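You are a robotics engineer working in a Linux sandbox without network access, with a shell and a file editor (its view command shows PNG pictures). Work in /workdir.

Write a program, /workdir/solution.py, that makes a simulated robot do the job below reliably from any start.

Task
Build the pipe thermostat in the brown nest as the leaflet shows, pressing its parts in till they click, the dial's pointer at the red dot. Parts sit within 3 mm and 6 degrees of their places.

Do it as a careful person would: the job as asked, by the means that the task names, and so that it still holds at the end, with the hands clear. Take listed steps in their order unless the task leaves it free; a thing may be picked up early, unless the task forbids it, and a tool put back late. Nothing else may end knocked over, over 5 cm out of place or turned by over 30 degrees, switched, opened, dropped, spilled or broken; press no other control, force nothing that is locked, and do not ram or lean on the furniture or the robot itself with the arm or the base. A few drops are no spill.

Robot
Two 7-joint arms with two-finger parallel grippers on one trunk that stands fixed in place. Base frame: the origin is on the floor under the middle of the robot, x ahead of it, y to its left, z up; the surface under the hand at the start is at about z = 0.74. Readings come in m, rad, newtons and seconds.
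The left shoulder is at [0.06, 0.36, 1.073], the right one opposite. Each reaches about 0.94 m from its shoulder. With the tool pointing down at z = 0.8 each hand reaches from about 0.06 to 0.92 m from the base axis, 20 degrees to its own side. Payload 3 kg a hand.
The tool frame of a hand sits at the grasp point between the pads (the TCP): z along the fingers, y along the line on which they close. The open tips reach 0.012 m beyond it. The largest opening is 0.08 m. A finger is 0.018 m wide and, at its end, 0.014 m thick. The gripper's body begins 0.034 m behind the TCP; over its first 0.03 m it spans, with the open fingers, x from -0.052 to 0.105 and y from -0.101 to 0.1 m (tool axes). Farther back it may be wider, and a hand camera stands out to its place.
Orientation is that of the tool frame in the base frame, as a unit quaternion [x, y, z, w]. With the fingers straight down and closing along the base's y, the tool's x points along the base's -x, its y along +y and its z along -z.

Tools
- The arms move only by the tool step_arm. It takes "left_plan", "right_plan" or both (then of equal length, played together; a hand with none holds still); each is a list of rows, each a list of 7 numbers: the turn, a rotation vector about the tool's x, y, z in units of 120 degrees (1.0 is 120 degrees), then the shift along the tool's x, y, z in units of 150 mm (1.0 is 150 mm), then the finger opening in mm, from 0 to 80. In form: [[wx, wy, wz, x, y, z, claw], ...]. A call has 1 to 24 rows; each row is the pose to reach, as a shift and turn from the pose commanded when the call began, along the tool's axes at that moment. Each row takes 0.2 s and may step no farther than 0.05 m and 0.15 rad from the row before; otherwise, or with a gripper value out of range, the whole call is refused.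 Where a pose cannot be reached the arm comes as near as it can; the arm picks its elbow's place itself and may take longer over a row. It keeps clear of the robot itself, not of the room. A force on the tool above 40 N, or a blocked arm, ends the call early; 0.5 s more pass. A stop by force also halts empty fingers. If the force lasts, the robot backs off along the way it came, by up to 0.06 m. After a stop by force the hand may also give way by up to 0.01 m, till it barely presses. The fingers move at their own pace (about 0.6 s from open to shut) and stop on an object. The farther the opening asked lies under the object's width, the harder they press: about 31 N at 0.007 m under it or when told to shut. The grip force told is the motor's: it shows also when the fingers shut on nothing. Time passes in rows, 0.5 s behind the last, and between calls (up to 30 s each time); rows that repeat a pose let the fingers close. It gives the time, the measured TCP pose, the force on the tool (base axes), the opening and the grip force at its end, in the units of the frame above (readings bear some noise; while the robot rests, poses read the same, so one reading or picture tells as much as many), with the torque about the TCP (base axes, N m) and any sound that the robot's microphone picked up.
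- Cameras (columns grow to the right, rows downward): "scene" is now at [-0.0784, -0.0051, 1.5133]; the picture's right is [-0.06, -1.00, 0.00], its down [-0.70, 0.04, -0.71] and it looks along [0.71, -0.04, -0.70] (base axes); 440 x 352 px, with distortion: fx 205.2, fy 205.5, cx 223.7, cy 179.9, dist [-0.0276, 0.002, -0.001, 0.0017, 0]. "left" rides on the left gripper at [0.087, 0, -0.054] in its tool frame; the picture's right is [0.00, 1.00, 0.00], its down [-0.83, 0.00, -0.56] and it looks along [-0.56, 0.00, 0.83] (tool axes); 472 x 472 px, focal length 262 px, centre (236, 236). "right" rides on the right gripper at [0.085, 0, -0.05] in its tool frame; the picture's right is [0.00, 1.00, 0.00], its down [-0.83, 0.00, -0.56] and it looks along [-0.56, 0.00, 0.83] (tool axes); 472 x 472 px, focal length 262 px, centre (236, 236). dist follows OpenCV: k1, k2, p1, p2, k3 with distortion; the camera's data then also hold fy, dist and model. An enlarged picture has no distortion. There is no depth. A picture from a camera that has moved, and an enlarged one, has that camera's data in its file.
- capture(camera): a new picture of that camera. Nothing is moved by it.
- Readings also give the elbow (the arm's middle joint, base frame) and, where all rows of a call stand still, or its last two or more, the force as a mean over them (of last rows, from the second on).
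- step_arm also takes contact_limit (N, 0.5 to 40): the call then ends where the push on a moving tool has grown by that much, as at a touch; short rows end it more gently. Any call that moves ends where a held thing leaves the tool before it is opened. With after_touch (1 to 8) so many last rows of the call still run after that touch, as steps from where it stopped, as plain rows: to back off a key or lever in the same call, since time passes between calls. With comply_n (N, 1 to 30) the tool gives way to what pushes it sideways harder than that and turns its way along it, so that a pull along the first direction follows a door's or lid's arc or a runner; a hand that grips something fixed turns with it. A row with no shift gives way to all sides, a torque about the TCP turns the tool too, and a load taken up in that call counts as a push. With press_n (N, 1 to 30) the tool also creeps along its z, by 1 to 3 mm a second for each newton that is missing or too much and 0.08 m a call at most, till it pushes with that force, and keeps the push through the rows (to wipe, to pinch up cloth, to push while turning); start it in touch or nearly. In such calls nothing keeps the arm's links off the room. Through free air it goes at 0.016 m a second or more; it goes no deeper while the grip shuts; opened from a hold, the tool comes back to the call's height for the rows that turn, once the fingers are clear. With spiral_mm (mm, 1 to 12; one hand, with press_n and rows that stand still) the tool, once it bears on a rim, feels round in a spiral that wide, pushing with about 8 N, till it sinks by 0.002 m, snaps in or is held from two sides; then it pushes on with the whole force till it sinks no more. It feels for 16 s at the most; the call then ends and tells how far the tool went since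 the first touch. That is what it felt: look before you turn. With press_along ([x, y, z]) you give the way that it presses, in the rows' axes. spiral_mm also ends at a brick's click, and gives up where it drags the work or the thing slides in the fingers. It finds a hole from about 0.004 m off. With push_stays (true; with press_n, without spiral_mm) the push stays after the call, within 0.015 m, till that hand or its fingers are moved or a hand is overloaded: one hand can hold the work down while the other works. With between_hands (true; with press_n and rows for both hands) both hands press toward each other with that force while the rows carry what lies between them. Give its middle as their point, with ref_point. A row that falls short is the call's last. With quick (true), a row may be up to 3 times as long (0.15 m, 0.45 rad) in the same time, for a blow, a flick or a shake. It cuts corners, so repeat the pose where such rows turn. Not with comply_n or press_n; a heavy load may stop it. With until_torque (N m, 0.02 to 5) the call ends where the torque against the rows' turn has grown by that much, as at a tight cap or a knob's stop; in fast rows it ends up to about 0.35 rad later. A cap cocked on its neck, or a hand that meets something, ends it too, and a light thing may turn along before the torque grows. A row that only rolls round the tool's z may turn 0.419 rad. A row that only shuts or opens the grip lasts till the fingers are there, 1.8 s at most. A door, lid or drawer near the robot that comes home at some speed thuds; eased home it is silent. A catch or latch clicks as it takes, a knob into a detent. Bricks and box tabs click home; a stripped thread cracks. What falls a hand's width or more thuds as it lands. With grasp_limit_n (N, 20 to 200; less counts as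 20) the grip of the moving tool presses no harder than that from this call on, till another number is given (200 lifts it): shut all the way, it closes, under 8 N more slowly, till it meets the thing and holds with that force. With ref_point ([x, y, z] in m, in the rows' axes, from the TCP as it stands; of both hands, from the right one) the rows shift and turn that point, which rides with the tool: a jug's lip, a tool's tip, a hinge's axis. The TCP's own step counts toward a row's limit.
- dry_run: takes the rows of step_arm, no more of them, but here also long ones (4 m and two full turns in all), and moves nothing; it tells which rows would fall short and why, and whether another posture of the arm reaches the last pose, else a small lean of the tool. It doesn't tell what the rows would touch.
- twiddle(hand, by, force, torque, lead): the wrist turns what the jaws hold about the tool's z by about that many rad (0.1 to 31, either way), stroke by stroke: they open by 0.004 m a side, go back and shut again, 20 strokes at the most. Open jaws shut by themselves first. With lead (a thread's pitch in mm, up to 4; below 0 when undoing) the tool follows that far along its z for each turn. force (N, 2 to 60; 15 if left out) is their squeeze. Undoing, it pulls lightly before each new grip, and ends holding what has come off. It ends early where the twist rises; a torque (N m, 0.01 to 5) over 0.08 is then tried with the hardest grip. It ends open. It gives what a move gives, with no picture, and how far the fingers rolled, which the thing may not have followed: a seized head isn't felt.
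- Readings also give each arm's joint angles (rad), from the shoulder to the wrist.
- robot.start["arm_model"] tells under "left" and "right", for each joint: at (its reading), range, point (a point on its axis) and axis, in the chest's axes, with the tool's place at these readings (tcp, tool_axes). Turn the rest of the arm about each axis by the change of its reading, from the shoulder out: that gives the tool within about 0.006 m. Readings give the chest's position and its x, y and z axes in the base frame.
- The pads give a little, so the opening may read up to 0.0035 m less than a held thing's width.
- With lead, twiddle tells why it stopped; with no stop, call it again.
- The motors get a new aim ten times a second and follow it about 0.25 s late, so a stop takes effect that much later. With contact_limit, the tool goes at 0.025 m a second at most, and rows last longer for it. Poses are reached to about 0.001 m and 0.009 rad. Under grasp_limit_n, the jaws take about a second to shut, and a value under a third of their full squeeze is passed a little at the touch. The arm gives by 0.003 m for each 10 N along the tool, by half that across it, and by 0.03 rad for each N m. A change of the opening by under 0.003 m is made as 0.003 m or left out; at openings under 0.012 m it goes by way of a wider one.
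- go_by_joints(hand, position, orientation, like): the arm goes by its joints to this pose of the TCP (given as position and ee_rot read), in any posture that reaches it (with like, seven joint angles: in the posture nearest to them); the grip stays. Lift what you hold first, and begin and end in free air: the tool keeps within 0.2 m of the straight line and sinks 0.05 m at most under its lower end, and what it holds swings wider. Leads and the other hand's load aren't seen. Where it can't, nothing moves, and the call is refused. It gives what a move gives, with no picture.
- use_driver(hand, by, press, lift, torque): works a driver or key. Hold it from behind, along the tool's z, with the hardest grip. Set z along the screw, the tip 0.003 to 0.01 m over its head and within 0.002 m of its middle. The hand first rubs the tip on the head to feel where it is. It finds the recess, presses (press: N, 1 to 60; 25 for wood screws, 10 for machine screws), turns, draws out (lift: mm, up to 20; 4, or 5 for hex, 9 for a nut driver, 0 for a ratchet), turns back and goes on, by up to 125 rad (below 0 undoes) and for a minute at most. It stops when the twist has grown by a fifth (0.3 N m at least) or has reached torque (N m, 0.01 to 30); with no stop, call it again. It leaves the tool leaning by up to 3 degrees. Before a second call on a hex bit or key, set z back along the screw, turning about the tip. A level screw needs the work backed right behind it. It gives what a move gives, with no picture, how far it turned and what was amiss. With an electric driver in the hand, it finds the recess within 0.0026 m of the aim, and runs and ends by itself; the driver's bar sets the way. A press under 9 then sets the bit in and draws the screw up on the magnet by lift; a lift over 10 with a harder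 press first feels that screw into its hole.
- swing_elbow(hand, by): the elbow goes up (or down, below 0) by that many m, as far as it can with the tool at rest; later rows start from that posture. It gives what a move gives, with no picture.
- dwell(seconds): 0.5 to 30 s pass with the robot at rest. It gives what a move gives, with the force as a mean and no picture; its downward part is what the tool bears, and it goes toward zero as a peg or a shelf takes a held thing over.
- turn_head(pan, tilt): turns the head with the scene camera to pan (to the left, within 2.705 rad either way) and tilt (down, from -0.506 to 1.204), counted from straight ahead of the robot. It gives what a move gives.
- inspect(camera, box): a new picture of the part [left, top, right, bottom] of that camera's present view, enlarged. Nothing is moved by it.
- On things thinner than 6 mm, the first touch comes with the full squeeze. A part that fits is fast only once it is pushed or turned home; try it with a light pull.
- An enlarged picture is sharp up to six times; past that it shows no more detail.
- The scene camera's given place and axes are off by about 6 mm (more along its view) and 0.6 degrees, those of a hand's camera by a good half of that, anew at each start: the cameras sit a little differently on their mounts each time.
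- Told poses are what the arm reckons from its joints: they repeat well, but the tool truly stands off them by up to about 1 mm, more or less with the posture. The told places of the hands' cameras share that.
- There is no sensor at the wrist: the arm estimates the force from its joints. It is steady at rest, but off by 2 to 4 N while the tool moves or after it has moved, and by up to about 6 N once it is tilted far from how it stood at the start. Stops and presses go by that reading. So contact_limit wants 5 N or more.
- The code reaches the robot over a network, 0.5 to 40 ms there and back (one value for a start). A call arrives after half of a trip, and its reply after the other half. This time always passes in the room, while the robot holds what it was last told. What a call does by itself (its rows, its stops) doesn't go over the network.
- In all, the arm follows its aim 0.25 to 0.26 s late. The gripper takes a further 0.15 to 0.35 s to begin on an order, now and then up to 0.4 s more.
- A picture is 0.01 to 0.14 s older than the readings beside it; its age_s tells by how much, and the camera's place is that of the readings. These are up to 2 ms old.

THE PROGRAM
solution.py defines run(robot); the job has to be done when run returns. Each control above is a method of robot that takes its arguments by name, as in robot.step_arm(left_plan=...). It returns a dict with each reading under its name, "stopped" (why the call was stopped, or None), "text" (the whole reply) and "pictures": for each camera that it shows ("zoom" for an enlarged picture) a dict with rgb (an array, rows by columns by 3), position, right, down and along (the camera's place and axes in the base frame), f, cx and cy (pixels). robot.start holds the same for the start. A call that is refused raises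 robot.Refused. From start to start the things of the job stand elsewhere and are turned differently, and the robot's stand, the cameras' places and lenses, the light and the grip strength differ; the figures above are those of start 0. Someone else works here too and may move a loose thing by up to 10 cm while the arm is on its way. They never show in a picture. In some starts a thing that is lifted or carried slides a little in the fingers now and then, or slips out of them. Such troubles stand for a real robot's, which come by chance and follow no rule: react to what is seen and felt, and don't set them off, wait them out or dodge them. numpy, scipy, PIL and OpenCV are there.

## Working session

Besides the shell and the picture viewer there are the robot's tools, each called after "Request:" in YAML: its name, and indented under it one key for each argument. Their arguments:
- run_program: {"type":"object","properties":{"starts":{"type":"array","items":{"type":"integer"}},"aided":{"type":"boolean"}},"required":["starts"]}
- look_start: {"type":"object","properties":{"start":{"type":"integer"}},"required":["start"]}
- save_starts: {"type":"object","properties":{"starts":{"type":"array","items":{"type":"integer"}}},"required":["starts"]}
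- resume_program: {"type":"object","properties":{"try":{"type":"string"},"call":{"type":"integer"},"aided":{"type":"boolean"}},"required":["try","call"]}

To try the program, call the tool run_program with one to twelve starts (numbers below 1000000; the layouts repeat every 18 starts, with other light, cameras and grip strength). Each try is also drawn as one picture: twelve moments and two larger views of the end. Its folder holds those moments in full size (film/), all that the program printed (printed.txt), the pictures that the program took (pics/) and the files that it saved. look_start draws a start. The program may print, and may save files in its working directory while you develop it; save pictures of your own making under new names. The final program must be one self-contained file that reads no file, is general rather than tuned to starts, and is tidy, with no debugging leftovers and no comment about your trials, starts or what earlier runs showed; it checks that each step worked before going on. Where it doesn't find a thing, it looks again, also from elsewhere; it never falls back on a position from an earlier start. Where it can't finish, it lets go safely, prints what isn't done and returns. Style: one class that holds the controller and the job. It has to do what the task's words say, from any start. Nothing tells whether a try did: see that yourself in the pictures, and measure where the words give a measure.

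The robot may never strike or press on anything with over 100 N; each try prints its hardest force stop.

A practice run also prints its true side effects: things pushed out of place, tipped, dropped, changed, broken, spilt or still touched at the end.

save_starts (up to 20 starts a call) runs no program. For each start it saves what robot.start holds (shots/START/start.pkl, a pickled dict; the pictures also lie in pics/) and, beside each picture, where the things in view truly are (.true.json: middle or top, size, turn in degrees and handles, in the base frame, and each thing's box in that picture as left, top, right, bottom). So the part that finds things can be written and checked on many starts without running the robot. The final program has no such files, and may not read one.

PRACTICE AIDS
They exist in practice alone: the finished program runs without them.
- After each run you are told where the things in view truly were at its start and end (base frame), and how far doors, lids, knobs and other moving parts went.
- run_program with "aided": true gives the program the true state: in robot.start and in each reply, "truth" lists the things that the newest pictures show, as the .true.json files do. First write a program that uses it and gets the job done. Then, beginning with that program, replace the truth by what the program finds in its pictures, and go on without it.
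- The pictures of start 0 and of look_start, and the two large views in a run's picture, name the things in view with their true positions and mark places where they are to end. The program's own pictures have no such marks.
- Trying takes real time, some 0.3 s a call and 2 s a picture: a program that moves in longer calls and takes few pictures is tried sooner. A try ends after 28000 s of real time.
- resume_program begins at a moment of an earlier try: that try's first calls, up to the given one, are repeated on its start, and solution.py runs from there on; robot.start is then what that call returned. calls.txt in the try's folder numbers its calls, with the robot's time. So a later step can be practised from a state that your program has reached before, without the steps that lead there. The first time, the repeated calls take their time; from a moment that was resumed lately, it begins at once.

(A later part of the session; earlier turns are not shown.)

```bash
cd /workdir; cat src/c_vision.py src/d_arm.py src/e_world.py
```

```text
    # ------------------------------------------------------------------------ fitting shapes

    @staticmethod
    def edge_points(form, place, eye, chosen):
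        """The chosen edge samples in the room, moved onto the rounded surface, and their outward direction."""
        own_eye = moved(inverse(place), eye)
        points, first, second = form.points[chosen], form.first[chosen], form.second[chosen]
        sight = unit(own_eye - points)
        flat = form.under[chosen] >= 0
        rim = ~flat & ((sight * first).sum(1) * (sight * second).sum(1) < 0)
        across = unit(np.cross(form.along[chosen], sight))
        across *= np.sign((across * np.where(flat[:, None], second, first + second)).sum(1, keepdims=True))
        surface = np.where(rim[:, None], across, unit(first + second))
        points = points + form.rounding[chosen, None] * (surface - first - second)
        return moved(place, points), across @ place[:3, :3].T

    def visible_edges(self, form, place, view, others=()):
        """Edge samples that the view shows, each with the step of tone that is expected across it."""
        eye = view.pose[:3, 3]
        sight = unit(moved(inverse(place), eye) - form.points)
        first, second = (sight * form.first).sum(1), (sight * form.second).sum(1)
        flat = form.under >= 0
        rim = ~flat & (first * second < 0)
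        crease = ~flat & (np.minimum(first, second) > 0.05) & ((form.first * form.second).sum(1) < 0.8)
        chosen = np.flatnonzero(rim | crease | flat & (first > 0.2))
        points, across = self.edge_points(form, place, eye, chosen)
        pixels = project(view, points)
        distance = np.linalg.norm(points - eye, axis=1)
        things = [(form, place), *others]
        inner = cast(things, eye, points - 0.3 * MM * across)[0]
        outer, behind = cast(things, eye, points + 0.6 * MM * across)
        floor = (eye[2] - TABLE_Z) / np.maximum(unit(eye - points)[:, 2], 1e-3)
        behind = np.where(flat[chosen], form.under[chosen], np.where(outer < floor, behind, form.backdrop))
        keep = ((np.minimum(inner, outer) > distance - 2.5 * MM) & (inner < distance + 8 * MM)
                & (pixels > 4).all(1) & (pixels < np.array(view.rgb.shape[1::-1]) - 5).all(1))
        normals = unit(project(view, points + 0.1 * MM * across) - pixels)
        tangents = unit(project(view, points + 0.1 * MM * form.along[chosen] @ place[:3, :3].T) - pixels)
        normals = unit(normals - tangents * (normals * tangents).sum(1, keepdims=True))
        step = np.where(crease[chosen, None], 0, TONES[behind] - TONES[form.colour[chosen]])
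        return Record(chosen=chosen[keep], pixels=pixels[keep], normals=normals[keep], step=step[keep],
                      strong=np.abs(step[keep]).sum(1) > 0.1, scale=view.f / distance[keep])

    @staticmethod
    def measure_edges(view, edges, reach):
        """Looks up to reach across each edge; gives the offset in pixels and how clear the edge is."""
        pitch = max(0.5, reach * np.median(edges.scale) / 14)
        count = max(4, int(reach * np.median(edges.scale) / pitch + 1))
        half = max(1, int(round(2.0 / pitch)))
        offsets = np.arange(-count - half - 2, count + half + 3) * pitch
        line = edges.pixels[:, None] + offsets[:, None] * edges.normals[:, None]
        sideways = edges.normals[:, None, ::-1] * (1, -1) * max(1.2, pitch)
        rgb = sum(cv2.remap(view.rgb, (line + k * sideways).astype(np.float32), None, cv2.INTER_LINEAR,
                            borderMode=cv2.BORDER_REPLICATE).astype(np.float32) for k in (-1, 0, 1)) / 3
        tone = tones(rgb)
        jump = (tone[:, 2 * half:] - tone[:, :-2 * half])[:, 2:-2]
        expected = edges.step / ((edges.step ** 2).sum(1, keepdims=True) + 1e-6)
        clear = np.where(edges.strong[:, None], np.einsum("nsc,nc->ns", jump, expected) / 0.5,
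                         np.abs(jump[..., 0]) / 0.35)
        slope = np.linalg.norm(rgb[:, 2:] - rgb[:, :-2], axis=-1)[:, half - 1:len(offsets) - half - 1]
        peak = (slope[:, 2:-2] >= slope[:, 1:-3]) & (slope[:, 2:-2] >= slope[:, 3:-1])
        merit = np.tanh(np.maximum(clear, 0)) * peak * np.exp(-0.8 * (np.arange(-count, count + 1) / count) ** 2)
        best, rows = merit.argmax(1), np.arange(len(rgb))
        window = slope[rows[:, None], best[:, None] + np.arange(5)]
        window = (window - 0.7 * window.min(1, keepdims=True)) ** 2 + 1e-6
        offset = (best - count + window @ np.arange(-2, 3) / window.sum(1)) * pitch
        return offset, np.clip(clear[rows, best], 0, 1) * peak[rows, best]

    def fit(self, form, place, views, axes, spread, others=(), reaches=(2.5, 1.5, 0.8, 0.5, 0.5), prior=None):
        """Moves a shape onto its edges in the views, held to a prior pose by a spread along the axes."""
        frame = pose(moved(place, form.middle), axes)
        start = place if prior is None else prior
        state = twist(inverse(frame) @ place @ inverse(start) @ frame)
        stiffness = np.diag(1 / np.square(spread))
        for reach in reaches:
            rows = []
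            for view in views:
                edges = self.visible_edges(form, place, view, others)
                if len(edges.chosen) < 8:
                    continue
                offset, clear = self.measure_edges(view, edges, reach * MM)
                points = self.edge_points(form, place, view.pose[:3, 3], edges.chosen)[0]
                nudges = [frame @ pose(d[:3], d[3:]) @ inverse(frame) for d in np.eye(6) * 1e-5]
                slopes = np.stack([((project(view, moved(nudge, points)) - edges.pixels) * edges.normals).sum(1)
                                   for nudge in nudges], 1) * 1e5 / edges.scale[:, None]
                rows.append((slopes, offset / edges.scale, clear, np.maximum(0.4 * MM, 1.2 / edges.scale), edges.strong,
                             form.under[edges.chosen] >= 0))
            if not rows:
                return Record(place=place, support=0.0, seen=0, evidence=0.0)
            slopes, misses, clear, band, strong, marks = map(np.concatenate, zip(*rows))
            weights = clear ** 2 * np.where(strong, 1, 0.25)
            weights *= 25 * len(views) / max(weights.sum(), 25) / (0.15 * MM) ** 2
            change = np.zeros(6)
            for width in (1.0, 0.6, 0.4, 0.3):
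                robust = weights / (1 + ((misses - slopes @ change) / (width * reach * MM)) ** 2) ** 2
                change = np.linalg.solve(slopes.T @ (robust[:, None] * slopes) + stiffness,
                                         slopes.T @ (robust * misses) - stiffness @ state)
            state = state + change
            place = frame @ pose(state[:3], state[3:]) @ inverse(frame) @ start
        met = clear * (np.abs(misses - slopes @ change) < band)
        doubt = min(0.6 + met[marks].mean(), 1.0) if marks.sum() > 20 else 1.0
        return Record(place=place, support=doubt * met[strong].sum() / max(strong.sum(), 1), seen=int(strong.sum()),
                      evidence=(met - np.where(strong, 0.45, 0.3)).sum())

    def search(self, form, places, view, radius, others=(), keep=4):
        """Slides each of the places across the picture by up to radius; gives those that match best."""
        middle = moved(places[0], form.middle)
        scale = view.f / np.linalg.norm(middle - view.pose[:3, 3])
        shrink = min(1.0, 1 / (scale * max(0.6 * MM, form.radius / 45, radius / 40)))
        small = cv2.resize(view.rgb, None, fx=shrink, fy=shrink, interpolation=cv2.INTER_AREA)
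        span = int(radius * scale * shrink) + 1
        tone = np.pad(tones(cv2.GaussianBlur(small.astype(np.float32), (0, 0), 0.7)),
                      ((span + 2,) * 2, (span + 2,) * 2, (0, 0)), mode="edge")
        rightward, downward = (np.gradient(tone, axis=axis) * 3 for axis in (1, 0))
        maps, found = {}, []
        for place in places:
            edges = self.visible_edges(form, place, view, others)
            strong = np.flatnonzero(edges.strong)
            strong = strong[::len(strong) // 150 + 1]
            total = np.zeros((2 * span + 1,) * 2, np.float32)
            for k in strong:
                way = int(round(np.arctan2(edges.normals[k, 1], edges.normals[k, 0]) * 8 / np.pi)) % 16
                key = (way, *edges.step[k])
                if key not in maps:
                    jump = rightward * np.cos(way * np.pi / 8) + downward * np.sin(way * np.pi / 8)
                    match = jump @ edges.step[k] / (edges.step[k] @ edges.step[k])
                    maps[key] = np.clip(match / 0.5 - 0.1, 0, 1).astype(np.float32)
                u, v = ((edges.pixels[k] + 0.5) * shrink).astype(int) + 2
                total += maps[key][v:v + 2 * span + 1, u:u + 2 * span + 1]
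            if len(strong) > 15:
                v, u = np.unravel_index(total.argmax(), total.shape)
                middle = moved(place, form.middle)
                there = on_level(view, project(view, middle) + (np.array([u, v]) - span) / shrink, middle[2])
                found.append((total[v, u] / len(strong), pose(there - middle) @ place))
        best = []
        for _, place in sorted(found, key=lambda item: -item[0]):
            if len(best) < keep and all(np.linalg.norm(twist(inverse(b) @ place)[3:]) > 20 * DEG for b in best):
                best.append(place)
        return best

    @staticmethod
    def likeness(view, others):
        """A coarse view that tells for each colour how much better it explains a pixel than the known things do."""
        small = cv2.resize(view.rgb, None, fx=0.25, fy=0.25, interpolation=cv2.INTER_AREA)
        coarse = Record(pose=view.pose, f=view.f / 4, centre=(view.centre + 0.5) / 4 + 0.5)
        pixels = np.moveaxis(np.mgrid[1:len(small) + 1, 1:len(small) + 1][::-1], 0, -1)
        depth, colour = cast(others, view.pose[:3, 3], on_level(coarse, pixels, TABLE_Z).reshape(-1, 3))
        misfit = np.linalg.norm((tones(small) - view.tint - TONES[:, None, None]) / (0.45, 0.25, 0.2), axis=-1).clip(1, 3)
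        gain = np.take_along_axis(misfit, colour.reshape(1, len(small), -1), 0) - misfit
        coarse.gain, coarse.depth = np.pad(gain, ((0, 0), (1, 1), (1, 1))), np.pad(depth.reshape(len(small), -1), 1)
        return coarse

    @staticmethod
    def overlap(form, place, coarse_views, shifts):
        """The place shifted to where the shape's colours explain the most, and that gain as an area."""
        middle, pitch = moved(place, form.middle), form.radius / 8
        total = np.zeros(len(shifts))
        for view in coarse_views:
            eye = view.pose[:3, 3]
            targets = middle + pitch * lattice(8, 8, 0) @ view.pose[:3, :3].T
            depth, colour = cast([(form, place)], eye, targets)
            hit = np.isfinite(depth)
            points = eye + unit(targets[hit] - eye) * depth[hit, None] + shifts[:, None]
            u, v = np.moveaxis(project(view, points).round().clip(0, len(view.depth) - 1).astype(int), -1, 0)
            shown = (np.linalg.norm(points - eye, axis=-1) < view.depth[v, u] + pitch) & (points[..., 2] > TABLE_Z - pitch)
            total += (view.gain[colour[hit], v, u] * shown).sum(1) * pitch ** 2
        return Record(place=pose(shifts[total.argmax()]) @ place, gain=total.max() / len(coarse_views))
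    # --------------------------------------------------------------------------- kinematics

    def forward(self, hand, joints):
        """Tool poses, joint points and joint axes for rows of joint angles."""
        model = self.robot.start["arm_model"][hand]
        chest = np.array(self.robot.start["chest position"])
        turn, shift = np.tile(np.eye(3), (len(joints), 1, 1)), np.zeros((len(joints), 3))
        points, axes = [], []
        for k, (point, axis) in enumerate(zip(np.array(model["point"]) + chest, unit(np.array(model["axis"])))):
            points.append(turn @ point + shift)
            axes.append(turn @ axis)
            turn = turn @ Rotation.from_rotvec(np.outer(joints[:, k] - model["at"][k], axis)).as_matrix()
            shift = points[-1] - turn @ point
        tools = np.tile(np.eye(4), (len(joints), 1, 1))
        tools[:, :3, :3] = turn @ Rotation.from_matrix(np.transpose(model["tool_axes"])).as_matrix()
        tools[:, :3, 3] = turn @ (model["tcp"] + chest) + shift
        return tools, np.stack(points, 1), np.stack(axes, 1)

    def postures(self, hand, tools):
        """Joint angles with the elbow upright for each tool pose, and whether the arm has room there."""
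        tools = np.reshape(tools, (-1, 4, 4))
        limits = np.array(self.robot.start["arm_model"][hand]["range"])
        side = 1 if hand == "right" else -1
        bearing = np.arctan2(*(tools[:, :2, 3] - self.shoulder[hand]).T[::-1])
        joints = np.tile([0, 0.8, 0, 1.5, 0, 0.9, 0], (len(tools), 1))
        joints[:, 0] = side * bearing
        joints[:, 6] = side * (bearing - np.arctan2(-tools[:, 0, 1], tools[:, 1, 1]))
        for _ in range(22):
            now, points, axes = self.forward(hand, joints)
            askew = Rotation.from_matrix(tools[:, :3, :3] @ now[:, :3, :3].transpose(0, 2, 1)).as_rotvec()
            miss = np.c_[tools[:, :3, 3] - now[:, :3, 3], 0.3 * askew]
            slope = np.concatenate([np.cross(axes, now[:, None, :3, 3] - points), 0.3 * axes], 2)
            slope[:, 2] = 0
            change = np.linalg.solve(slope @ slope.transpose(0, 2, 1) + 1e-4 * np.eye(7), slope @ miss[..., None])[..., 0]
            joints += change * 0.4 / np.maximum(np.abs(change).max(1, keepdims=True), 0.4)
            joints[:, 3] = np.maximum(joints[:, 3], STRETCHED - 0.05)
        joints[:, 6] = (joints[:, 6] - limits[6].mean() + np.pi) % (2 * np.pi) + limits[6].mean() - np.pi
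        inside = ((joints > limits[:, 0] + 0.1) & (joints < limits[:, 1] - 0.1)).all(1)
        return joints, (inside & (np.linalg.norm(miss, axis=1) < 0.5 * MM) & (joints[:, 3] > STRETCHED)
                        & (joints[:, 5] > 0.15) & (np.abs(joints[:, 4]) < 1.7))

    # ------------------------------------------------------------------------------- moving

    def tool(self, hand):
        """The measured pose of a hand's tool."""
        return pose(self.state[hand + "_position"], Rotation.from_quat(self.state[hand + "_ee_rot"]).as_matrix())

    def joints(self, hand):
        return np.array(self.state[hand + "_joint angles"])

    def width(self, hand):
        return self.state[hand + "_gripper_width"]

    def holding(self):
        """Whether the pads are as far apart as the picked part is wide."""
        return self.load is not None and abs(self.width(self.load.hand) - self.load.width) < 3 * MM

    def play(self, hand, targets, **options):
        """Moves the tool through up to 24 poses; tells whether it got to the last."""
        rows = []
        for target in targets:
            step = twist(inverse(self.aim[hand]) @ target)
            rows.append([*(step[3:] / (120 * DEG)), *(step[:3] / 0.15), self.opening[hand] / MM])
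        reply = self.robot.step_arm(**{hand + "_plan": np.array(rows).tolist()}, **options)
        self.state.update(reply)
        self.clicked |= "snap" in str(reply.get("heard")) or "click" in str(reply.get("heard"))
        drifted = "press_n" in options or "comply_n" in options
        arrived = not reply["stopped"] and "out of reach" not in reply["text"]
        self.aim[hand] = targets[-1] if arrived and not drifted else self.tool(hand)
        return arrived

    def slide(self, hand, target, pace, **options):
        """Moves the tool along a straight line, by pace a row at most."""
        while True:
            start = self.aim[hand]
            step = twist(inverse(start) @ target)
            count = int(max(np.linalg.norm(step[:3]) / pace, np.linalg.norm(step[3:]) / 0.08)) + 1
            parts = np.arange(1, min(count, 24) + 1) / count
            if not self.play(hand, [start @ pose(step[:3] * k, step[3:] * k) for k in parts], **options):
                return False
            if parts[-1] == 1:
                return True

    def lower(self, hand, target, pace=0.004, limit=8):
        """Feels its way down to a pose, trying a touch twice; gives the height at which the tool ends."""
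        if not self.slide(hand, target, pace, contact_limit=limit) and (self.load is None or self.holding()):
            self.slide(hand, target, pace, contact_limit=limit)
        return self.tool(hand)[2, 3] - target[2, 3]

    def lift(self, hand):
        return self.slide(hand, raised(self.aim[hand], HOVER), 0.008)

    def push(self, hand, force, rows, **options):
        """Presses straight down with a force."""
        self.play(hand, [self.aim[hand]] * rows, press_n=force, press_along=(-self.aim[hand][2, :3]).tolist(), **options)

    def ease(self, hand):
        """Takes the push off the tool by aiming it where it stands."""
        if not self.swing(hand, self.tool(hand), self.joints(hand)):
            self.push(hand, 1, 10, comply_n=3)

    def set_fingers(self, hand, opening):
        if opening != self.opening[hand]:
            self.opening[hand] = opening
            self.play(hand, [self.aim[hand]] * 5)

    def swing(self, hand, target, joints):
        """One move by the joints; tells whether the tool arrived."""
        try:
            reply = self.robot.go_by_joints(hand=hand, position=target[:3, 3].tolist(), like=joints.tolist(),
                                            orientation=Rotation.from_matrix(target[:3, :3]).as_quat().tolist())
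        except self.robot.Refused:
            self.state["stopped"] = None
            return False
        self.state.update(reply)
        arrived = not reply["stopped"] and np.linalg.norm(self.tool(hand)[:3, 3] - target[:3, 3]) < 3 * MM
        self.aim[hand] = target if arrived else self.tool(hand)
        return arrived

    # ----------------------------------------------------------------------------- pictures

    def as_view(self, hand, picture):
        """A picture with the pose that the camera has on the tool."""
        return Record(rgb=np.ascontiguousarray(picture["rgb"]), pose=self.tool(hand) @ self.lens[hand].on_tool,
                      f=picture["f"], centre=np.array([picture["cx"], picture["cy"]]) - 0.5, tint=self.lens[hand].tint)

    def capture(self, hand):
        return self.as_view(hand, self.robot.capture(camera=hand)["pictures"][hand])

    def photograph(self, hand, point, radius):
        """An enlarged picture of the ball round a point."""
        lens = self.lens[hand]
        view = Record(pose=self.tool(hand) @ lens.on_tool, f=lens.f, centre=lens.centre)
        half = int(np.clip(lens.f * radius / moved(inverse(view.pose), point)[2], lens.size / 12, lens.size / 2))
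        u, v = np.clip(project(view, point), half, lens.size - half).astype(int)
        reply = self.robot.inspect(camera=hand, box=[int(k) for k in (u - half, v - half, u + half, v + half)])
        return self.as_view(hand, reply["pictures"]["zoom"])
    # ------------------------------------------------------------------------ keeping clear

    def things(self, without=None):
        """Shapes and poses of all that is known to stand on the bench."""
        return [(known.form, known.place) for known in (self.nest, self.leaflet, *self.parts)
                if known.place is not None and known is not without]

    def fingers(self, hand):
        return finger_shape(self.width(hand)), self.tool(hand)

    def chart(self, without=None):
        """Draws the map of heights, and widens it by the room that each part of the robot needs."""
        heights = np.full(MAP_SIZE, TABLE_Z, np.float32)
        solids = [moved(place, body.corners) for form, place in self.things(without) for body in form.bodies]
        for corners in sorted(solids, key=lambda solid: solid[:, 2].max()):
            outline = cv2.convexHull(np.stack(cells(corners)[::-1], -1))
            cv2.fillConvexPoly(heights, outline, float(corners[:, 2].max()))
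        heights = np.maximum(heights, np.float32(TABLE_Z + self.clutter_height) * (self.ground == CLUTTER))
        self.wall = 0.54 if self.nest.place is None else self.nest.place[1, 3] + WALL_FROM_NEST
        heights[:, cells(Y * self.wall)[1]:] = 2.0
        self.heights = Record(plain=heights, fine=widened(heights, 1) + 0.8 * MM, coarse=widened(heights, 5) + 2.5 * MM,
                              transit=widened(heights, 14) + 12 * MM,
                              arm=cv2.dilate(heights, np.ones((111, 111), np.uint8)) + 0.06)

    @staticmethod
    def above(heights, tools, points):
        """For each tool pose, whether all of its points are over these heights."""
        free = np.zeros(len(tools), bool)
        for k in range(0, len(tools), 2000):
            at = carried(tools[k:k + 2000].astype(np.float32), points.astype(np.float32))
            free[k:k + 2000] = (at[..., 2] > heights[cells(at)]).all(1)
        return free

    def hand_clear(self, tools, points):
        free = self.above(self.heights.coarse, tools, points.coarse)
        free[free] = self.above(self.heights.fine, tools[free], points.fine)
        return free

    def arm_clear(self, hand, joints):
        tools, points, _ = self.forward(hand, joints)
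        elbow, wrist, flange = points[:, 3], points[:, 4], points[:, 6]
        links = np.stack([elbow, (elbow + wrist) / 2, wrist, flange, flange - 0.11 * tools[:, :3, 2]], 1)
        return (links[..., 2] > self.heights.arm[cells(links)]).all(1) & (links[:, :3, 1].max(1) < self.wall - 0.125)

    def route(self, hand, target, rise, back):
        """Stops and postures of a way that rises and draws back by so much, or None if it is not clear."""
        ends = (self.aim[hand], target)
        stops = [pose([*(back * unit(self.shoulder[hand] - end[:2, 3])), rise]) @ end for end in ends if rise] + [target]
        joints, reachable = self.postures(hand, stops)
        legs = list(zip([self.joints(hand), *joints], joints))
        path = np.vstack([np.linspace(a, b, 3 + int(np.abs(b - a).max() / 0.025)) for a, b in legs])
        tools = self.forward(hand, path)[0]
        points = hand_points(self.width(hand) / MM, 0)
        if self.load is not None and self.load.hand == hand:
            points.fine = np.vstack([points.fine, moved(self.load.pose, self.load.part.form.points[::4])])
        at_end = np.min([np.abs(tools - end)[:, :3].max((1, 2)) for end in ends], axis=0) < 0.04
        roomy = self.above(self.heights.transit, tools, np.vstack([points.fine, points.coarse]))
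        if not (reachable[-1] and ((roomy | at_end & self.hand_clear(tools, points)) & self.arm_clear(hand, path)).all()):
            return None
        route = []
        for (a, b), stop in zip(legs, stops):
            between = np.linspace(a, b, 2 + int(np.abs(b - a).max() / 2.4))[1:]
            route += zip([*self.forward(hand, between)[0][:-1], stop], between)
        return route

    def travel(self, hand, target):
        """Takes the tool to a pose through free air, by the lowest way that is clear; tells whether it got there."""
        for rise, back in ((0, 0), (0.03, 0), (0.03, 0.04), (0.06, 0.08), (0.1, 0.14), (0.16, 0.22)):
            route = self.route(hand, target, rise, back)
            if route is not None:
                if all(self.swing(hand, stop, posture) for stop, posture in route):
                    return True
                if self.state["stopped"]:
                    break
        return False

    def park(self, hand):
        parked = pose([0.4, self.shoulder[hand][1], 1.0]) @ upright()
        if not np.allclose(self.aim[hand], parked, atol=0.02):
            self.travel(hand, parked)

    def use(self, hand):
        """Gets the other hand out of the way."""
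        self.park(HANDS[1 - HANDS.index(hand)])

    def go_to(self, hand, x, y, z, yaw):
        """Takes a hand to a place from which its camera looks over the bench."""
        self.use(hand)
        return self.travel(hand, pose([x, y, z]) @ upright(yaw * DEG, 5 * DEG))
```

```bash
cd /workdir; cat src/f_survey.py src/g_plan.py
```

```text
    # ----------------------------------------------------------------------- finding things

    def calibrate(self, hand):
        """Finds how the camera truly sits from how it sees the open pads; tells whether they showed clearly."""
        self.set_fingers(hand, 0.08)
        form, tool = self.fingers(hand)
        view = self.capture(hand)
        guesses = [self.search(form, [pose(view.pose[:3, 2] * (depth + k) * MM) @ tool for k in (-2, 0, 2)], view, 0.014)[0]
                   for depth in range(-18, 19, 6)]
        views = [self.photograph(hand, moved(tool, [0, side * 0.045, 0.003]), 0.03) for side in SIDES]
        found = max((self.fit(form, guess, views, tool[:3, :3], [0.006] * 3 + [0.008] * 3, prior=tool,
                              reaches=(2.5, 2.5, 1.5, 1.5, 1, 1, 0.6, 0.4, 0.3)) for guess in guesses),
                    key=lambda item: item.support)
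        if found.support > 0.7:
            self.lens[hand].on_tool = inverse(found.place) @ view.pose
        return found.support > 0.7

    def recognise(self, sought, view, where, radius, others, enough=1.0):
        """The best fit of a thing that lies on the bench within radius of a point."""
        best = Record(place=None, support=0.0)
        for turn in sought.rests:
            if best.support > enough:
                break
            yaws = np.arange(0, 360 / len(sought.alike) if abs(turn[2, 2]) > 0.9 else 360, 10) * DEG
            places = [resting(sought.form, turn, where, yaw) for yaw in yaws]
            for place in self.search(sought.form, places, view, radius, others, keep=3):
                found = self.fit(sought.form, place, [view], np.eye(3), LYING, others)
                if found.seen > 20 and found.support > best.support:
                    best = found
        return best

    def find_leaflet(self, view, others):
        form, turn = self.leaflet.form, self.leaflet.rests[0]
        spread = (0.05, 0.05, 0.002, 0.002, 0.002, 0.1)
        places = [resting(form, turn, (1.0, 0.05), yaw * DEG) for yaw in range(-36, 37, 2)]
        fits = [self.fit(form, place @ pose(Y * aside), [view], np.eye(3), spread, others, (16, 12, 8, 5, 3))
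                for place in self.search(form, places, view, 0.16, others, keep=2) for aside in np.arange(-3, 4) * 0.02]
        found = max(fits, key=lambda item: item.support ** 2 * item.seen, default=None)
        if found and found.support > 0.5:
            self.leaflet.place = found.place

    def front_edge(self, view):
        """How far ahead the bench begins: where the dark floor gives way to it."""
        xs = np.arange(0.48, 0.64, 0.002)
        grid = np.stack(np.meshgrid(xs, view.pose[1, 3] + np.linspace(-0.12, 0.12, 49), TABLE_Z), -1)[:, :, 0]
        light = np.median(tones(sampled(view, grid))[..., 0], axis=0)
        return xs[np.argmax(light[2:] - light[:-2]) + 1]

    def label_side(self, view, place):
        """The nest's pose, turned so that its label is on its own -y side."""
        strip = np.array([(x, -42, 10) for x in range(-30, 31)]) * MM
        ways = [place, place @ pose(turn=Z * np.pi)]
        return max(ways, key=lambda way: sampled(view, moved(way, strip)[None])[..., 2].mean())

    def name_blob(self, hand, view, blob, shade, hidden):
        """Looks closely at a patch that is not the bench; tells whether it showed a thing that was missing."""
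        where, radius = extent(on_level(view, np.argwhere(blob)[:, ::-1], TABLE_Z + 0.01))
        cell = (moved(inverse(view.pose), where)[2] / view.f) ** 2
        likely = []
        for sought in (self.nest, *self.parts):
            size = np.sort(sought.form.high - sought.form.low)
            own = shades(TONES[sought.form.body_colours[0]] - TONES[0])
            if (sought.place is None or sought.support < 0.8) and (shade[blob] == own).sum() * cell > 0.3 * size[0] * size[1] \
                    and 0.55 * sought.form.radius < radius < sought.form.radius + 0.06:
                likely.append(sought)
        if not likely or where[0] > FARTHEST:
            return False
        zoom = self.photograph(hand, where, radius + 0.015)
        others = [self.fingers(hand), *self.things()]
        fits = []
        for sought in sorted(likely, key=lambda item: abs(item.form.radius - radius)):
            leeway = max(radius - 0.7 * sought.form.radius, 0) + 0.008
            fits.append((sought, self.recognise(sought, zoom, where, leeway, others, enough=0.75)))
            if fits[-1][1].support > 0.75:
                break
        sought, found = max(fits, key=lambda pair: pair[1].support)
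        if found.support < (0.55 if sought.place is None else sought.support + 0.05):
            return False
        covered = silhouette([(sought.form, found.place)], view)
        if hidden[covered].mean() > 0.06 or (shade[covered] > 0).mean() < 0.45:
            return False
        sought.place = self.label_side(zoom, found.place) if sought is self.nest else found.place
        sought.support = found.support
        return True

    def scan(self, hand):
        """Takes a wide picture; names what it shows, and notes which cells of the bench are bare."""
        view = self.capture(hand)
        fingers = self.fingers(hand)
        size = self.lens[hand].size
        hidden = silhouette([fingers], view, 5) | ~np.pad(np.ones((size - 30, size - 8), bool), ((4, 26), (4, 4)))
        ground = on_level(view, np.moveaxis(np.mgrid[:size, :size][::-1], 0, -1), TABLE_Z)
        tone = tones(cv2.GaussianBlur(view.rgb, (0, 0), 0.6))
        table = np.median(tone[~hidden & (np.abs(ground[..., 0] - 0.72) < 0.12) & (np.abs(ground[..., 1]) < 0.5)], axis=0)
        self.lens[hand].tint = table - TONES[0]
        shade = shades(tone - table)
        bare = (shade == 0) & ~hidden
        if self.front is None:
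            self.front = self.front_edge(view)
        bench = (ground[..., 0] > self.front + 0.005) & (ground[..., 0] < 1.05) & (np.abs(ground[..., 1]) < 0.75)
        if self.leaflet.place is None:
            self.find_leaflet(view, [fingers])
        for part in self.parts:
            if part.place is not None and not part.home:
                covered = silhouette([(part.form, part.place)], view)
                if (covered & bare).sum() > 0.7 * covered.sum():
                    part.place = None
        tried = hidden | ~bench
        while blobs := patches(~bare & ~tried & ~silhouette(self.things(), view, 2)):
            if not self.name_blob(hand, view, blobs[0], shade, hidden):
                tried |= blobs[0]
                self.strays.append(extent(on_level(view, np.argwhere(blobs[0])[:, ::-1], TABLE_Z + 0.01)))
        known = silhouette(self.things(), view, 3)
        odd = cv2.morphologyEx((~bare & ~known & ~hidden).astype(np.uint8), cv2.MORPH_OPEN, np.ones((2, 2))) > 0
        verdict = np.select([hidden | ~bench, known, odd], [UNSEEN, BEHIND, CLUTTER], BARE).astype(np.uint8)
        pixels = project(view, np.insert(map_grid(), 2, TABLE_Z, axis=-1)).astype(np.float32)
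        verdict = cv2.remap(verdict, pixels, None, cv2.INTER_NEAREST)
        fresh = (verdict != UNSEEN) & ((verdict != BEHIND) | (self.ground != BARE))
        self.ground[fresh] = verdict[fresh]
        self.chart()

    def survey(self, wanted, near=None):
        """Looks over the whole bench, or near a point; from other places too while a wanted thing is missing."""
        outlooks = OUTLOOKS if near is None else sorted(OUTLOOKS, key=lambda outlook: (
            outlook not in OUTLOOKS[:3], abs(outlook[2] - near[1])))
        self.strays = []
        for k, (hand, *spot) in enumerate(outlooks):
            if k >= (3 if near is None else 1) and all(sought.place is not None for sought in wanted):
                break
            if self.go_to(hand, *spot):
                self.set_fingers(hand, 0.014)
                self.scan(hand)
                if near is not None and wanted[0].place is None and abs(spot[1] - self.nest.place[1, 3]) < 0.2:
                    self.strays += self.spots_in_nest(hand, wanted[0])
            if near is not None and k in (1, len(outlooks) - 1) and wanted[0].place is None:
                self.hunt(wanted[0], near)
        return all(sought.place is not None for sought in wanted)

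    # ---------------------------------------------------------------------- parts that fell

    def spots_in_nest(self, hand, part):
        """The largest patches of a part's colours that the known things in and round the nest don't explain."""
        view = self.likeness(self.photograph(hand, moved(self.nest.place, [0, 0, 0.02]), 0.11), self.things())
        new = view.gain[part.form.body_colours[:2]].max(0) > 0.8
        return [extent(on_level(view, np.argwhere(patch)[:, ::-1], TABLE_Z + 0.025)) for patch in patches(new)[:3]]

    def views_round(self, where, radius):
        """Up to three close pictures of a spot from different sides."""
        hand, views = "left" if where[1] > 0.05 else "right", []
        self.use(hand)
        for yaw in (0, 75, -75, 40, -40, 120, -120):
            if len(views) < 3 and self.travel(hand, pose(where) @ upright(yaw * DEG, -8 * DEG) @ pose(-Z * 0.14)):
                views.append(self.photograph(hand, where, radius))
        return views

    def fallen_guesses(self, part, coarse_views, where, radius):
        """Unlike poses within radius of a point in which a part's colours explain the views best."""
        form, pitch = part.form, part.form.radius / 8

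        def ranked(places, shifts):
            return sorted((self.overlap(form, place, coarse_views, shifts) for place in places), key=lambda fit: -fit.gain)

        wide = lattice(*[int(radius / pitch / 2) + 1] * 2, int(0.015 / pitch) + 1) * 2 * pitch + Z * 0.015
        where = moved(ranked(tumbles(form, where)[::67], wide)[0].place, form.centre)
        axes = slice(2 if part is self.dial or len(part.alike) > 2 else 0, 3)
        guesses = []
        fits = ranked(tumbles(form, where), lattice(2, 2, 2) * pitch)
        for fit in fits:
            if len(guesses) < 24 and fit.gain > 0.6 * fits[0].gain \
                    and all(np.abs(fit.place - guess)[:3, axes].max() > 0.45 for guess in guesses):
                guesses.append(fit.place)
        nudges = [pose(form.centre, turn) @ pose(-form.centre) for turn in lattice(1, 1, 1) * 7 * DEG]
        return [ranked(guess @ nudges, lattice(2, 2, 2) * pitch / 2)[0].place for guess in guesses]

    def fit_fallen(self, part, views, where, radius):
        """The best fit of a part that lies any way within radius of a point, and is not inside another thing."""
        form, others = part.form, self.things(without=part)
        coarse_views = [self.likeness(view, others) for view in views]
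        best = Record(evidence=0.0)
        for guess in [self.seat(part), *self.fallen_guesses(part, coarse_views, where, radius)]:
            found = self.fit(form, guess, views, np.eye(3), FALLEN, others, (form.radius / MM / 10, 2.5, 1.5, 1))
            found = self.refit(part, found.place, views, np.eye(3), FALLEN, others, (1.5, 1, 0.8, 0.5, 0.5))
            points = moved(found.place, form.points)
            sunk = [depth_in(body, moved(inverse(place), points)).max() for other, place in others for body in other.bodies]
            found.gain = self.overlap(form, found.place, coarse_views, np.zeros((1, 3))).gain
            found.sunk = max(TABLE_Z - points[:, 2].min(), *sunk)
            if hasattr(self, 'DBG'): self.DBG.append(found)
            if found.sunk < 4.4 * MM and found.evidence > best.evidence:
                best = found
        return best

    def hunt(self, part, near):
        """Looks for a part that lies any way, on the bench or in the nest, at the spots where something new shows."""
        spots = [spot for spot in self.strays if spot[0][0] < FARTHEST and np.linalg.norm(spot[0][:2] - near[:2]) < 0.3]
        spots.sort(key=lambda spot: np.linalg.norm(spot[0][:2] - near[:2]) + abs(spot[1] - part.form.radius))
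        spots.insert(2, (moved(self.seat(part), part.form.centre), part.form.radius))
        fits = []
        while spots and len(fits) < 3 and not any(fit.evidence and fit.support > 0.6 for fit in fits):
            where, radius = spots[0]
            leeway = min(abs(radius - 0.8 * part.form.radius) + 0.012, 0.07)
            spots = [spot for spot in spots if np.linalg.norm(spot[0][:2] - where[:2]) > 0.7 * leeway]
            views = self.views_round(where, part.form.radius + leeway)
            if views:
                fits.append(self.fit_fallen(part, views, where, leeway))
        best = max(fits, key=lambda fit: fit.evidence, default=None)
        if best and best.evidence and best.support > 0.4:
            part.place, part.support = best.place, best.support
            own = np.linalg.norm(map_grid() - moved(part.place, part.form.middle)[:2], axis=-1) < part.form.radius + 0.04
            self.ground[own & (self.ground == CLUTTER)] = BEHIND
    # ----------------------------------------------------------------------------- planning

    def seat(self, part):
        return (self.nest.place if self.frame is None else self.frame) @ part.seat

    def efforts(self, tools, points, manner):
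        """For each hand, what it costs to work at each tool pose; infinite where it can't."""
        costs = np.full((len(HANDS), len(tools)), np.inf)
        tilt = np.arctan2(tools[:, 2, 0], -tools[:, 2, 2])
        chosen = np.flatnonzero((np.abs(tools[:, 2, 1]) < manner.lean) & (tilt > -40 * DEG) & (tilt < manner.tilt))
        chosen = chosen[self.hand_clear(tools[chosen], points)]
        if not len(chosen):
            return costs
        cramped = ~self.above(self.heights.coarse, tools[chosen], np.vstack([points.fine, points.coarse + Z * 0.002]))
        shallow = ~self.above(self.heights.fine + 2.5 * MM, tools[chosen], points.fine)
        awkward = manner.care * (tilt[chosen] ** 2 + 4 * tools[chosen, 2, 1] ** 2 + 0.15 * shallow) + 0.1 * cramped
        rounded = np.round(tools[chosen] / [0.02, 0.02, 0.02, 0.012])
        _, first, back = np.unique(rounded, axis=0, return_index=True, return_inverse=True)
        for k, hand in enumerate(HANDS):
            joints, reachable = self.postures(hand, tools[chosen[first]])
            strain = 2 * np.maximum(1 - joints[:, 3], 0) ** 2 + np.maximum(0.5 - joints[:, 5], 0)
            strain[~(reachable & self.arm_clear(hand, joints))] = np.inf
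            costs[k, chosen] = strain[back] + awkward
        return costs

    def free_spots(self, part):
        """A few bare spots of the bench with room for a part."""
        empty = (self.heights.plain < TABLE_Z + MM).astype(np.uint8)
        room = cv2.distanceTransform(empty, cv2.DIST_L2, 5) * MM
        bare = cv2.distanceTransform(empty & (self.ground == BARE), cv2.DIST_L2, 5) * MM
        grid = map_grid()
        merit = np.where(bare > part.form.radius + 0.025, np.minimum(room, 0.12), -np.inf)
        best = [(merit - 0.4 * np.linalg.norm(grid - (self.front + 0.08, y), axis=-1)).argmax() for y in (-0.2, 0, 0.2)]
        return [grid.reshape(-1, 2)[k] for k in set(best) if np.isfinite(merit.flat[k])]

    @staticmethod
    def bench_places(part, rests, spots):
        """The poses in which a part can be set down on these spots."""
        return [resting(part.form, turn, spot, yaw * DEG) for spot in spots for turn in rests
                for yaw in range(0, 360 // len(part.alike) if abs(turn[2, 2]) > 0.99 else 360, 30)]

    def grip_costs(self, grips, alike, places, manner):
        """Costs by place, by turn of a part's symmetry, by hand and by grip."""
        costs = []
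        for group in grips:
            tools = np.array(places)[:, None, None] @ alike[:, None] @ group.poses
            efforts = self.efforts(tools.reshape(-1, 4, 4), group.points, manner)
            costs.append(efforts.reshape(len(HANDS), *tools.shape[:3]) + group.costs / 2)
        return np.concatenate(costs, -1).transpose(1, 2, 0, 3)

    @staticmethod
    def cheapest(grips, alike, source, costs, places, remaining):
        """The move with the least cost of taking a part, leaving it at one of the places, and going on from there."""
        total = source + (costs + remaining[:, None, None]).min(0)
        if not np.isfinite(total).any():
            return None
        turn, hand, index = np.unravel_index(total.argmin(), total.shape)
        group, number = [(group, number) for group in grips for number in range(len(group.poses))][index]
        group.costs[number] += 0.5  # so that a move which leads nowhere is not tried for ever
        return Record(hand=HANDS[hand], width=group.width, opening=group.opening, points=group.points,
                      grip=alike[turn] @ group.poses[number], cost=total.min(), rough=False,
                      ends=[Record(place=place, remaining=remaining[k]) for k, place in enumerate(places)
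                            if np.isfinite(costs[k, hand, index] + remaining[k])])

    def plan(self, part, direct=True):
        """The move that begins the cheapest way to the seat, which may (or must) lead over the bench."""
        self.chart(without=part)
        places = [self.seat(part)]
        source = self.grip_costs(part.grips, part.alike, [part.place], TAKING)[0]
        costs = self.grip_costs(part.grips, part.alike, places, SEATING).min(1)
        costs[costs > 2.5] = np.inf
        if not np.isfinite(source).any():
            return self.rough_plan(part)
        roundabout = not direct or (source.min(0) + costs[0]).min() > 1
        spare = self.bench_places(part, part.rests, self.free_spots(part)) if roundabout else []
        if spare:
            costs = np.vstack([costs, self.grip_costs(part.grips, part.alike, spare, LEAVING).min(1)])
        remaining = np.r_[0, np.full(len(spare), np.inf)]
        for _ in range(3):
            onward = (costs + remaining[:, None, None]).min(0)
            remaining[1:] = 1 + (costs[1:] + onward).min((1, 2))
        remaining[0] = 0 if direct else np.inf
        return self.cheapest(part.grips, part.alike, source, costs, places + spare, remaining) or self.rough_plan(part)

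    def rough_plan(self, part):
        """A move that pinches a part any way that it can and sets it down in the open, tipped up if it fell over."""
        form, turn, alike, spots = part.form, part.place[:3, :3], part.alike[:1], self.free_spots(part)
        top = form.middle + turn[2] * max(((form.corners - form.middle) @ turn[2]).max() - 0.012, 0)
        tips = np.array([0, -60, 60, -75, 75, -90, 90, -115, 115] if len(part.rests) == 1 else [0]) * DEG
        level = turn[:, np.abs(turn[2]).argmin()]
        moves = []
        for angle in np.arctan2(level[1], level[0]) + np.arange(12) * 15 * DEG:
            axis = turn.T @ [np.cos(angle), np.sin(angle), 0]
            along, aside = (form.corners - top) @ axis, np.cross(axis, turn[2])
            middle = top + axis * (along.min() + along.max()) / 2
            if np.ptp(along) > 0.07 or not spots:
                continue
            shifts = (0, -0.03, 0.03) if np.ptp(form.corners @ aside) > 0.09 else (0,)
            grips = grips_of(form, [(axis, np.ptp(along) / MM, (middle + shift * aside) / MM, range(1, 10, 2),
                                     20 * np.ptp(along) + 10 * abs(shift)) for shift in shifts], 4)
            places = np.array(self.bench_places(part, turn @ Rotation.from_rotvec(np.outer(tips, axis)).as_matrix(), spots))
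            source = self.grip_costs(grips, alike, [part.place], LEAVING)[0]
            if np.isfinite(source).any():
                costs = self.grip_costs(grips, alike, places, TIPPING)[:, 0]
                remaining = 1 + 2 * np.arccos(places[:, 2, 2].clip(-1, 1)) + 1.6 * np.abs(places[:, 2, 1])
                moves.append(self.cheapest(grips, alike, source, costs, places, remaining))
        move = min(filter(None, moves), key=lambda move: move.cost, default=None)
        if move is not None:
            move.rough = True
        return move

    def leaving(self, place, loose):
        """The tool's pose that leaves the held part at a place; loose, the part may settle a little by itself."""
        load = self.load
        planned, exact = place @ load.move.grip, place @ inverse(load.pose)
        if not loose or not close(planned, exact, 6 * MM, 7 * DEG):
            return exact
        return raised(planned, max(TABLE_Z - moved(planned @ load.pose, load.part.form.corners)[:, 2].min(), 0))

    def load_efforts(self, places, loose):
        """What it costs to bring the held part to each place, given how it sits in the hand."""
        load, tools = self.load, []
        for place, slack in zip(places, loose):
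            planned, tool = place @ load.move.grip, self.leaving(place, slack)
            tools.append(planned if close(planned, tool, 1.5 * MM, 2 * DEG) else raised(tool, 0.5 * MM))
        return self.efforts(np.array(tools), load.move.points, TIPPING if load.move.rough else CARRYING)[HANDS.index(load.hand)]

    def destination(self):
        """Where the held part goes next: as planned, or else to any free place on the bench."""
        part, move = self.load.part, self.load.move
        self.chart()
        rests = [self.load.origin[:3, :3]] if move.rough else part.rests
        spare = [Record(place=place, remaining=2 - place[2, 2])
                 for place in self.bench_places(part, rests, self.free_spots(part))]
        for ends in (move.ends, spare):
            ends = [Record(place=end.place @ turn, remaining=end.remaining)
                    for end in ends for turn in part.alike[:1 if move.rough else None]]
            remaining = np.array([end.remaining for end in ends])
            costs = self.load_efforts([end.place for end in ends], remaining > 0) + remaining if ends else []
            if np.isfinite(costs).any():
                return ends[np.argmin(costs)]
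        return None

    def hemmed_in(self, part):
        """Whether no hand could take a part from where it lies, once the parts before it are built in."""
        if part.place is None or np.linalg.norm(part.place[:2, 3] - self.nest.place[:2, 3]) > 0.2:
            return False
        count = [other is part for other in self.parts].index(True)
        places = [other.place for other in self.parts]
        for other in self.parts[:count]:
            other.place = self.seat(other)
        self.chart(without=part)
        for other, place in zip(self.parts, places):
            other.place = place
        return not np.isfinite(self.grip_costs(part.grips, part.alike, [part.place], LEAVING)).any()
```

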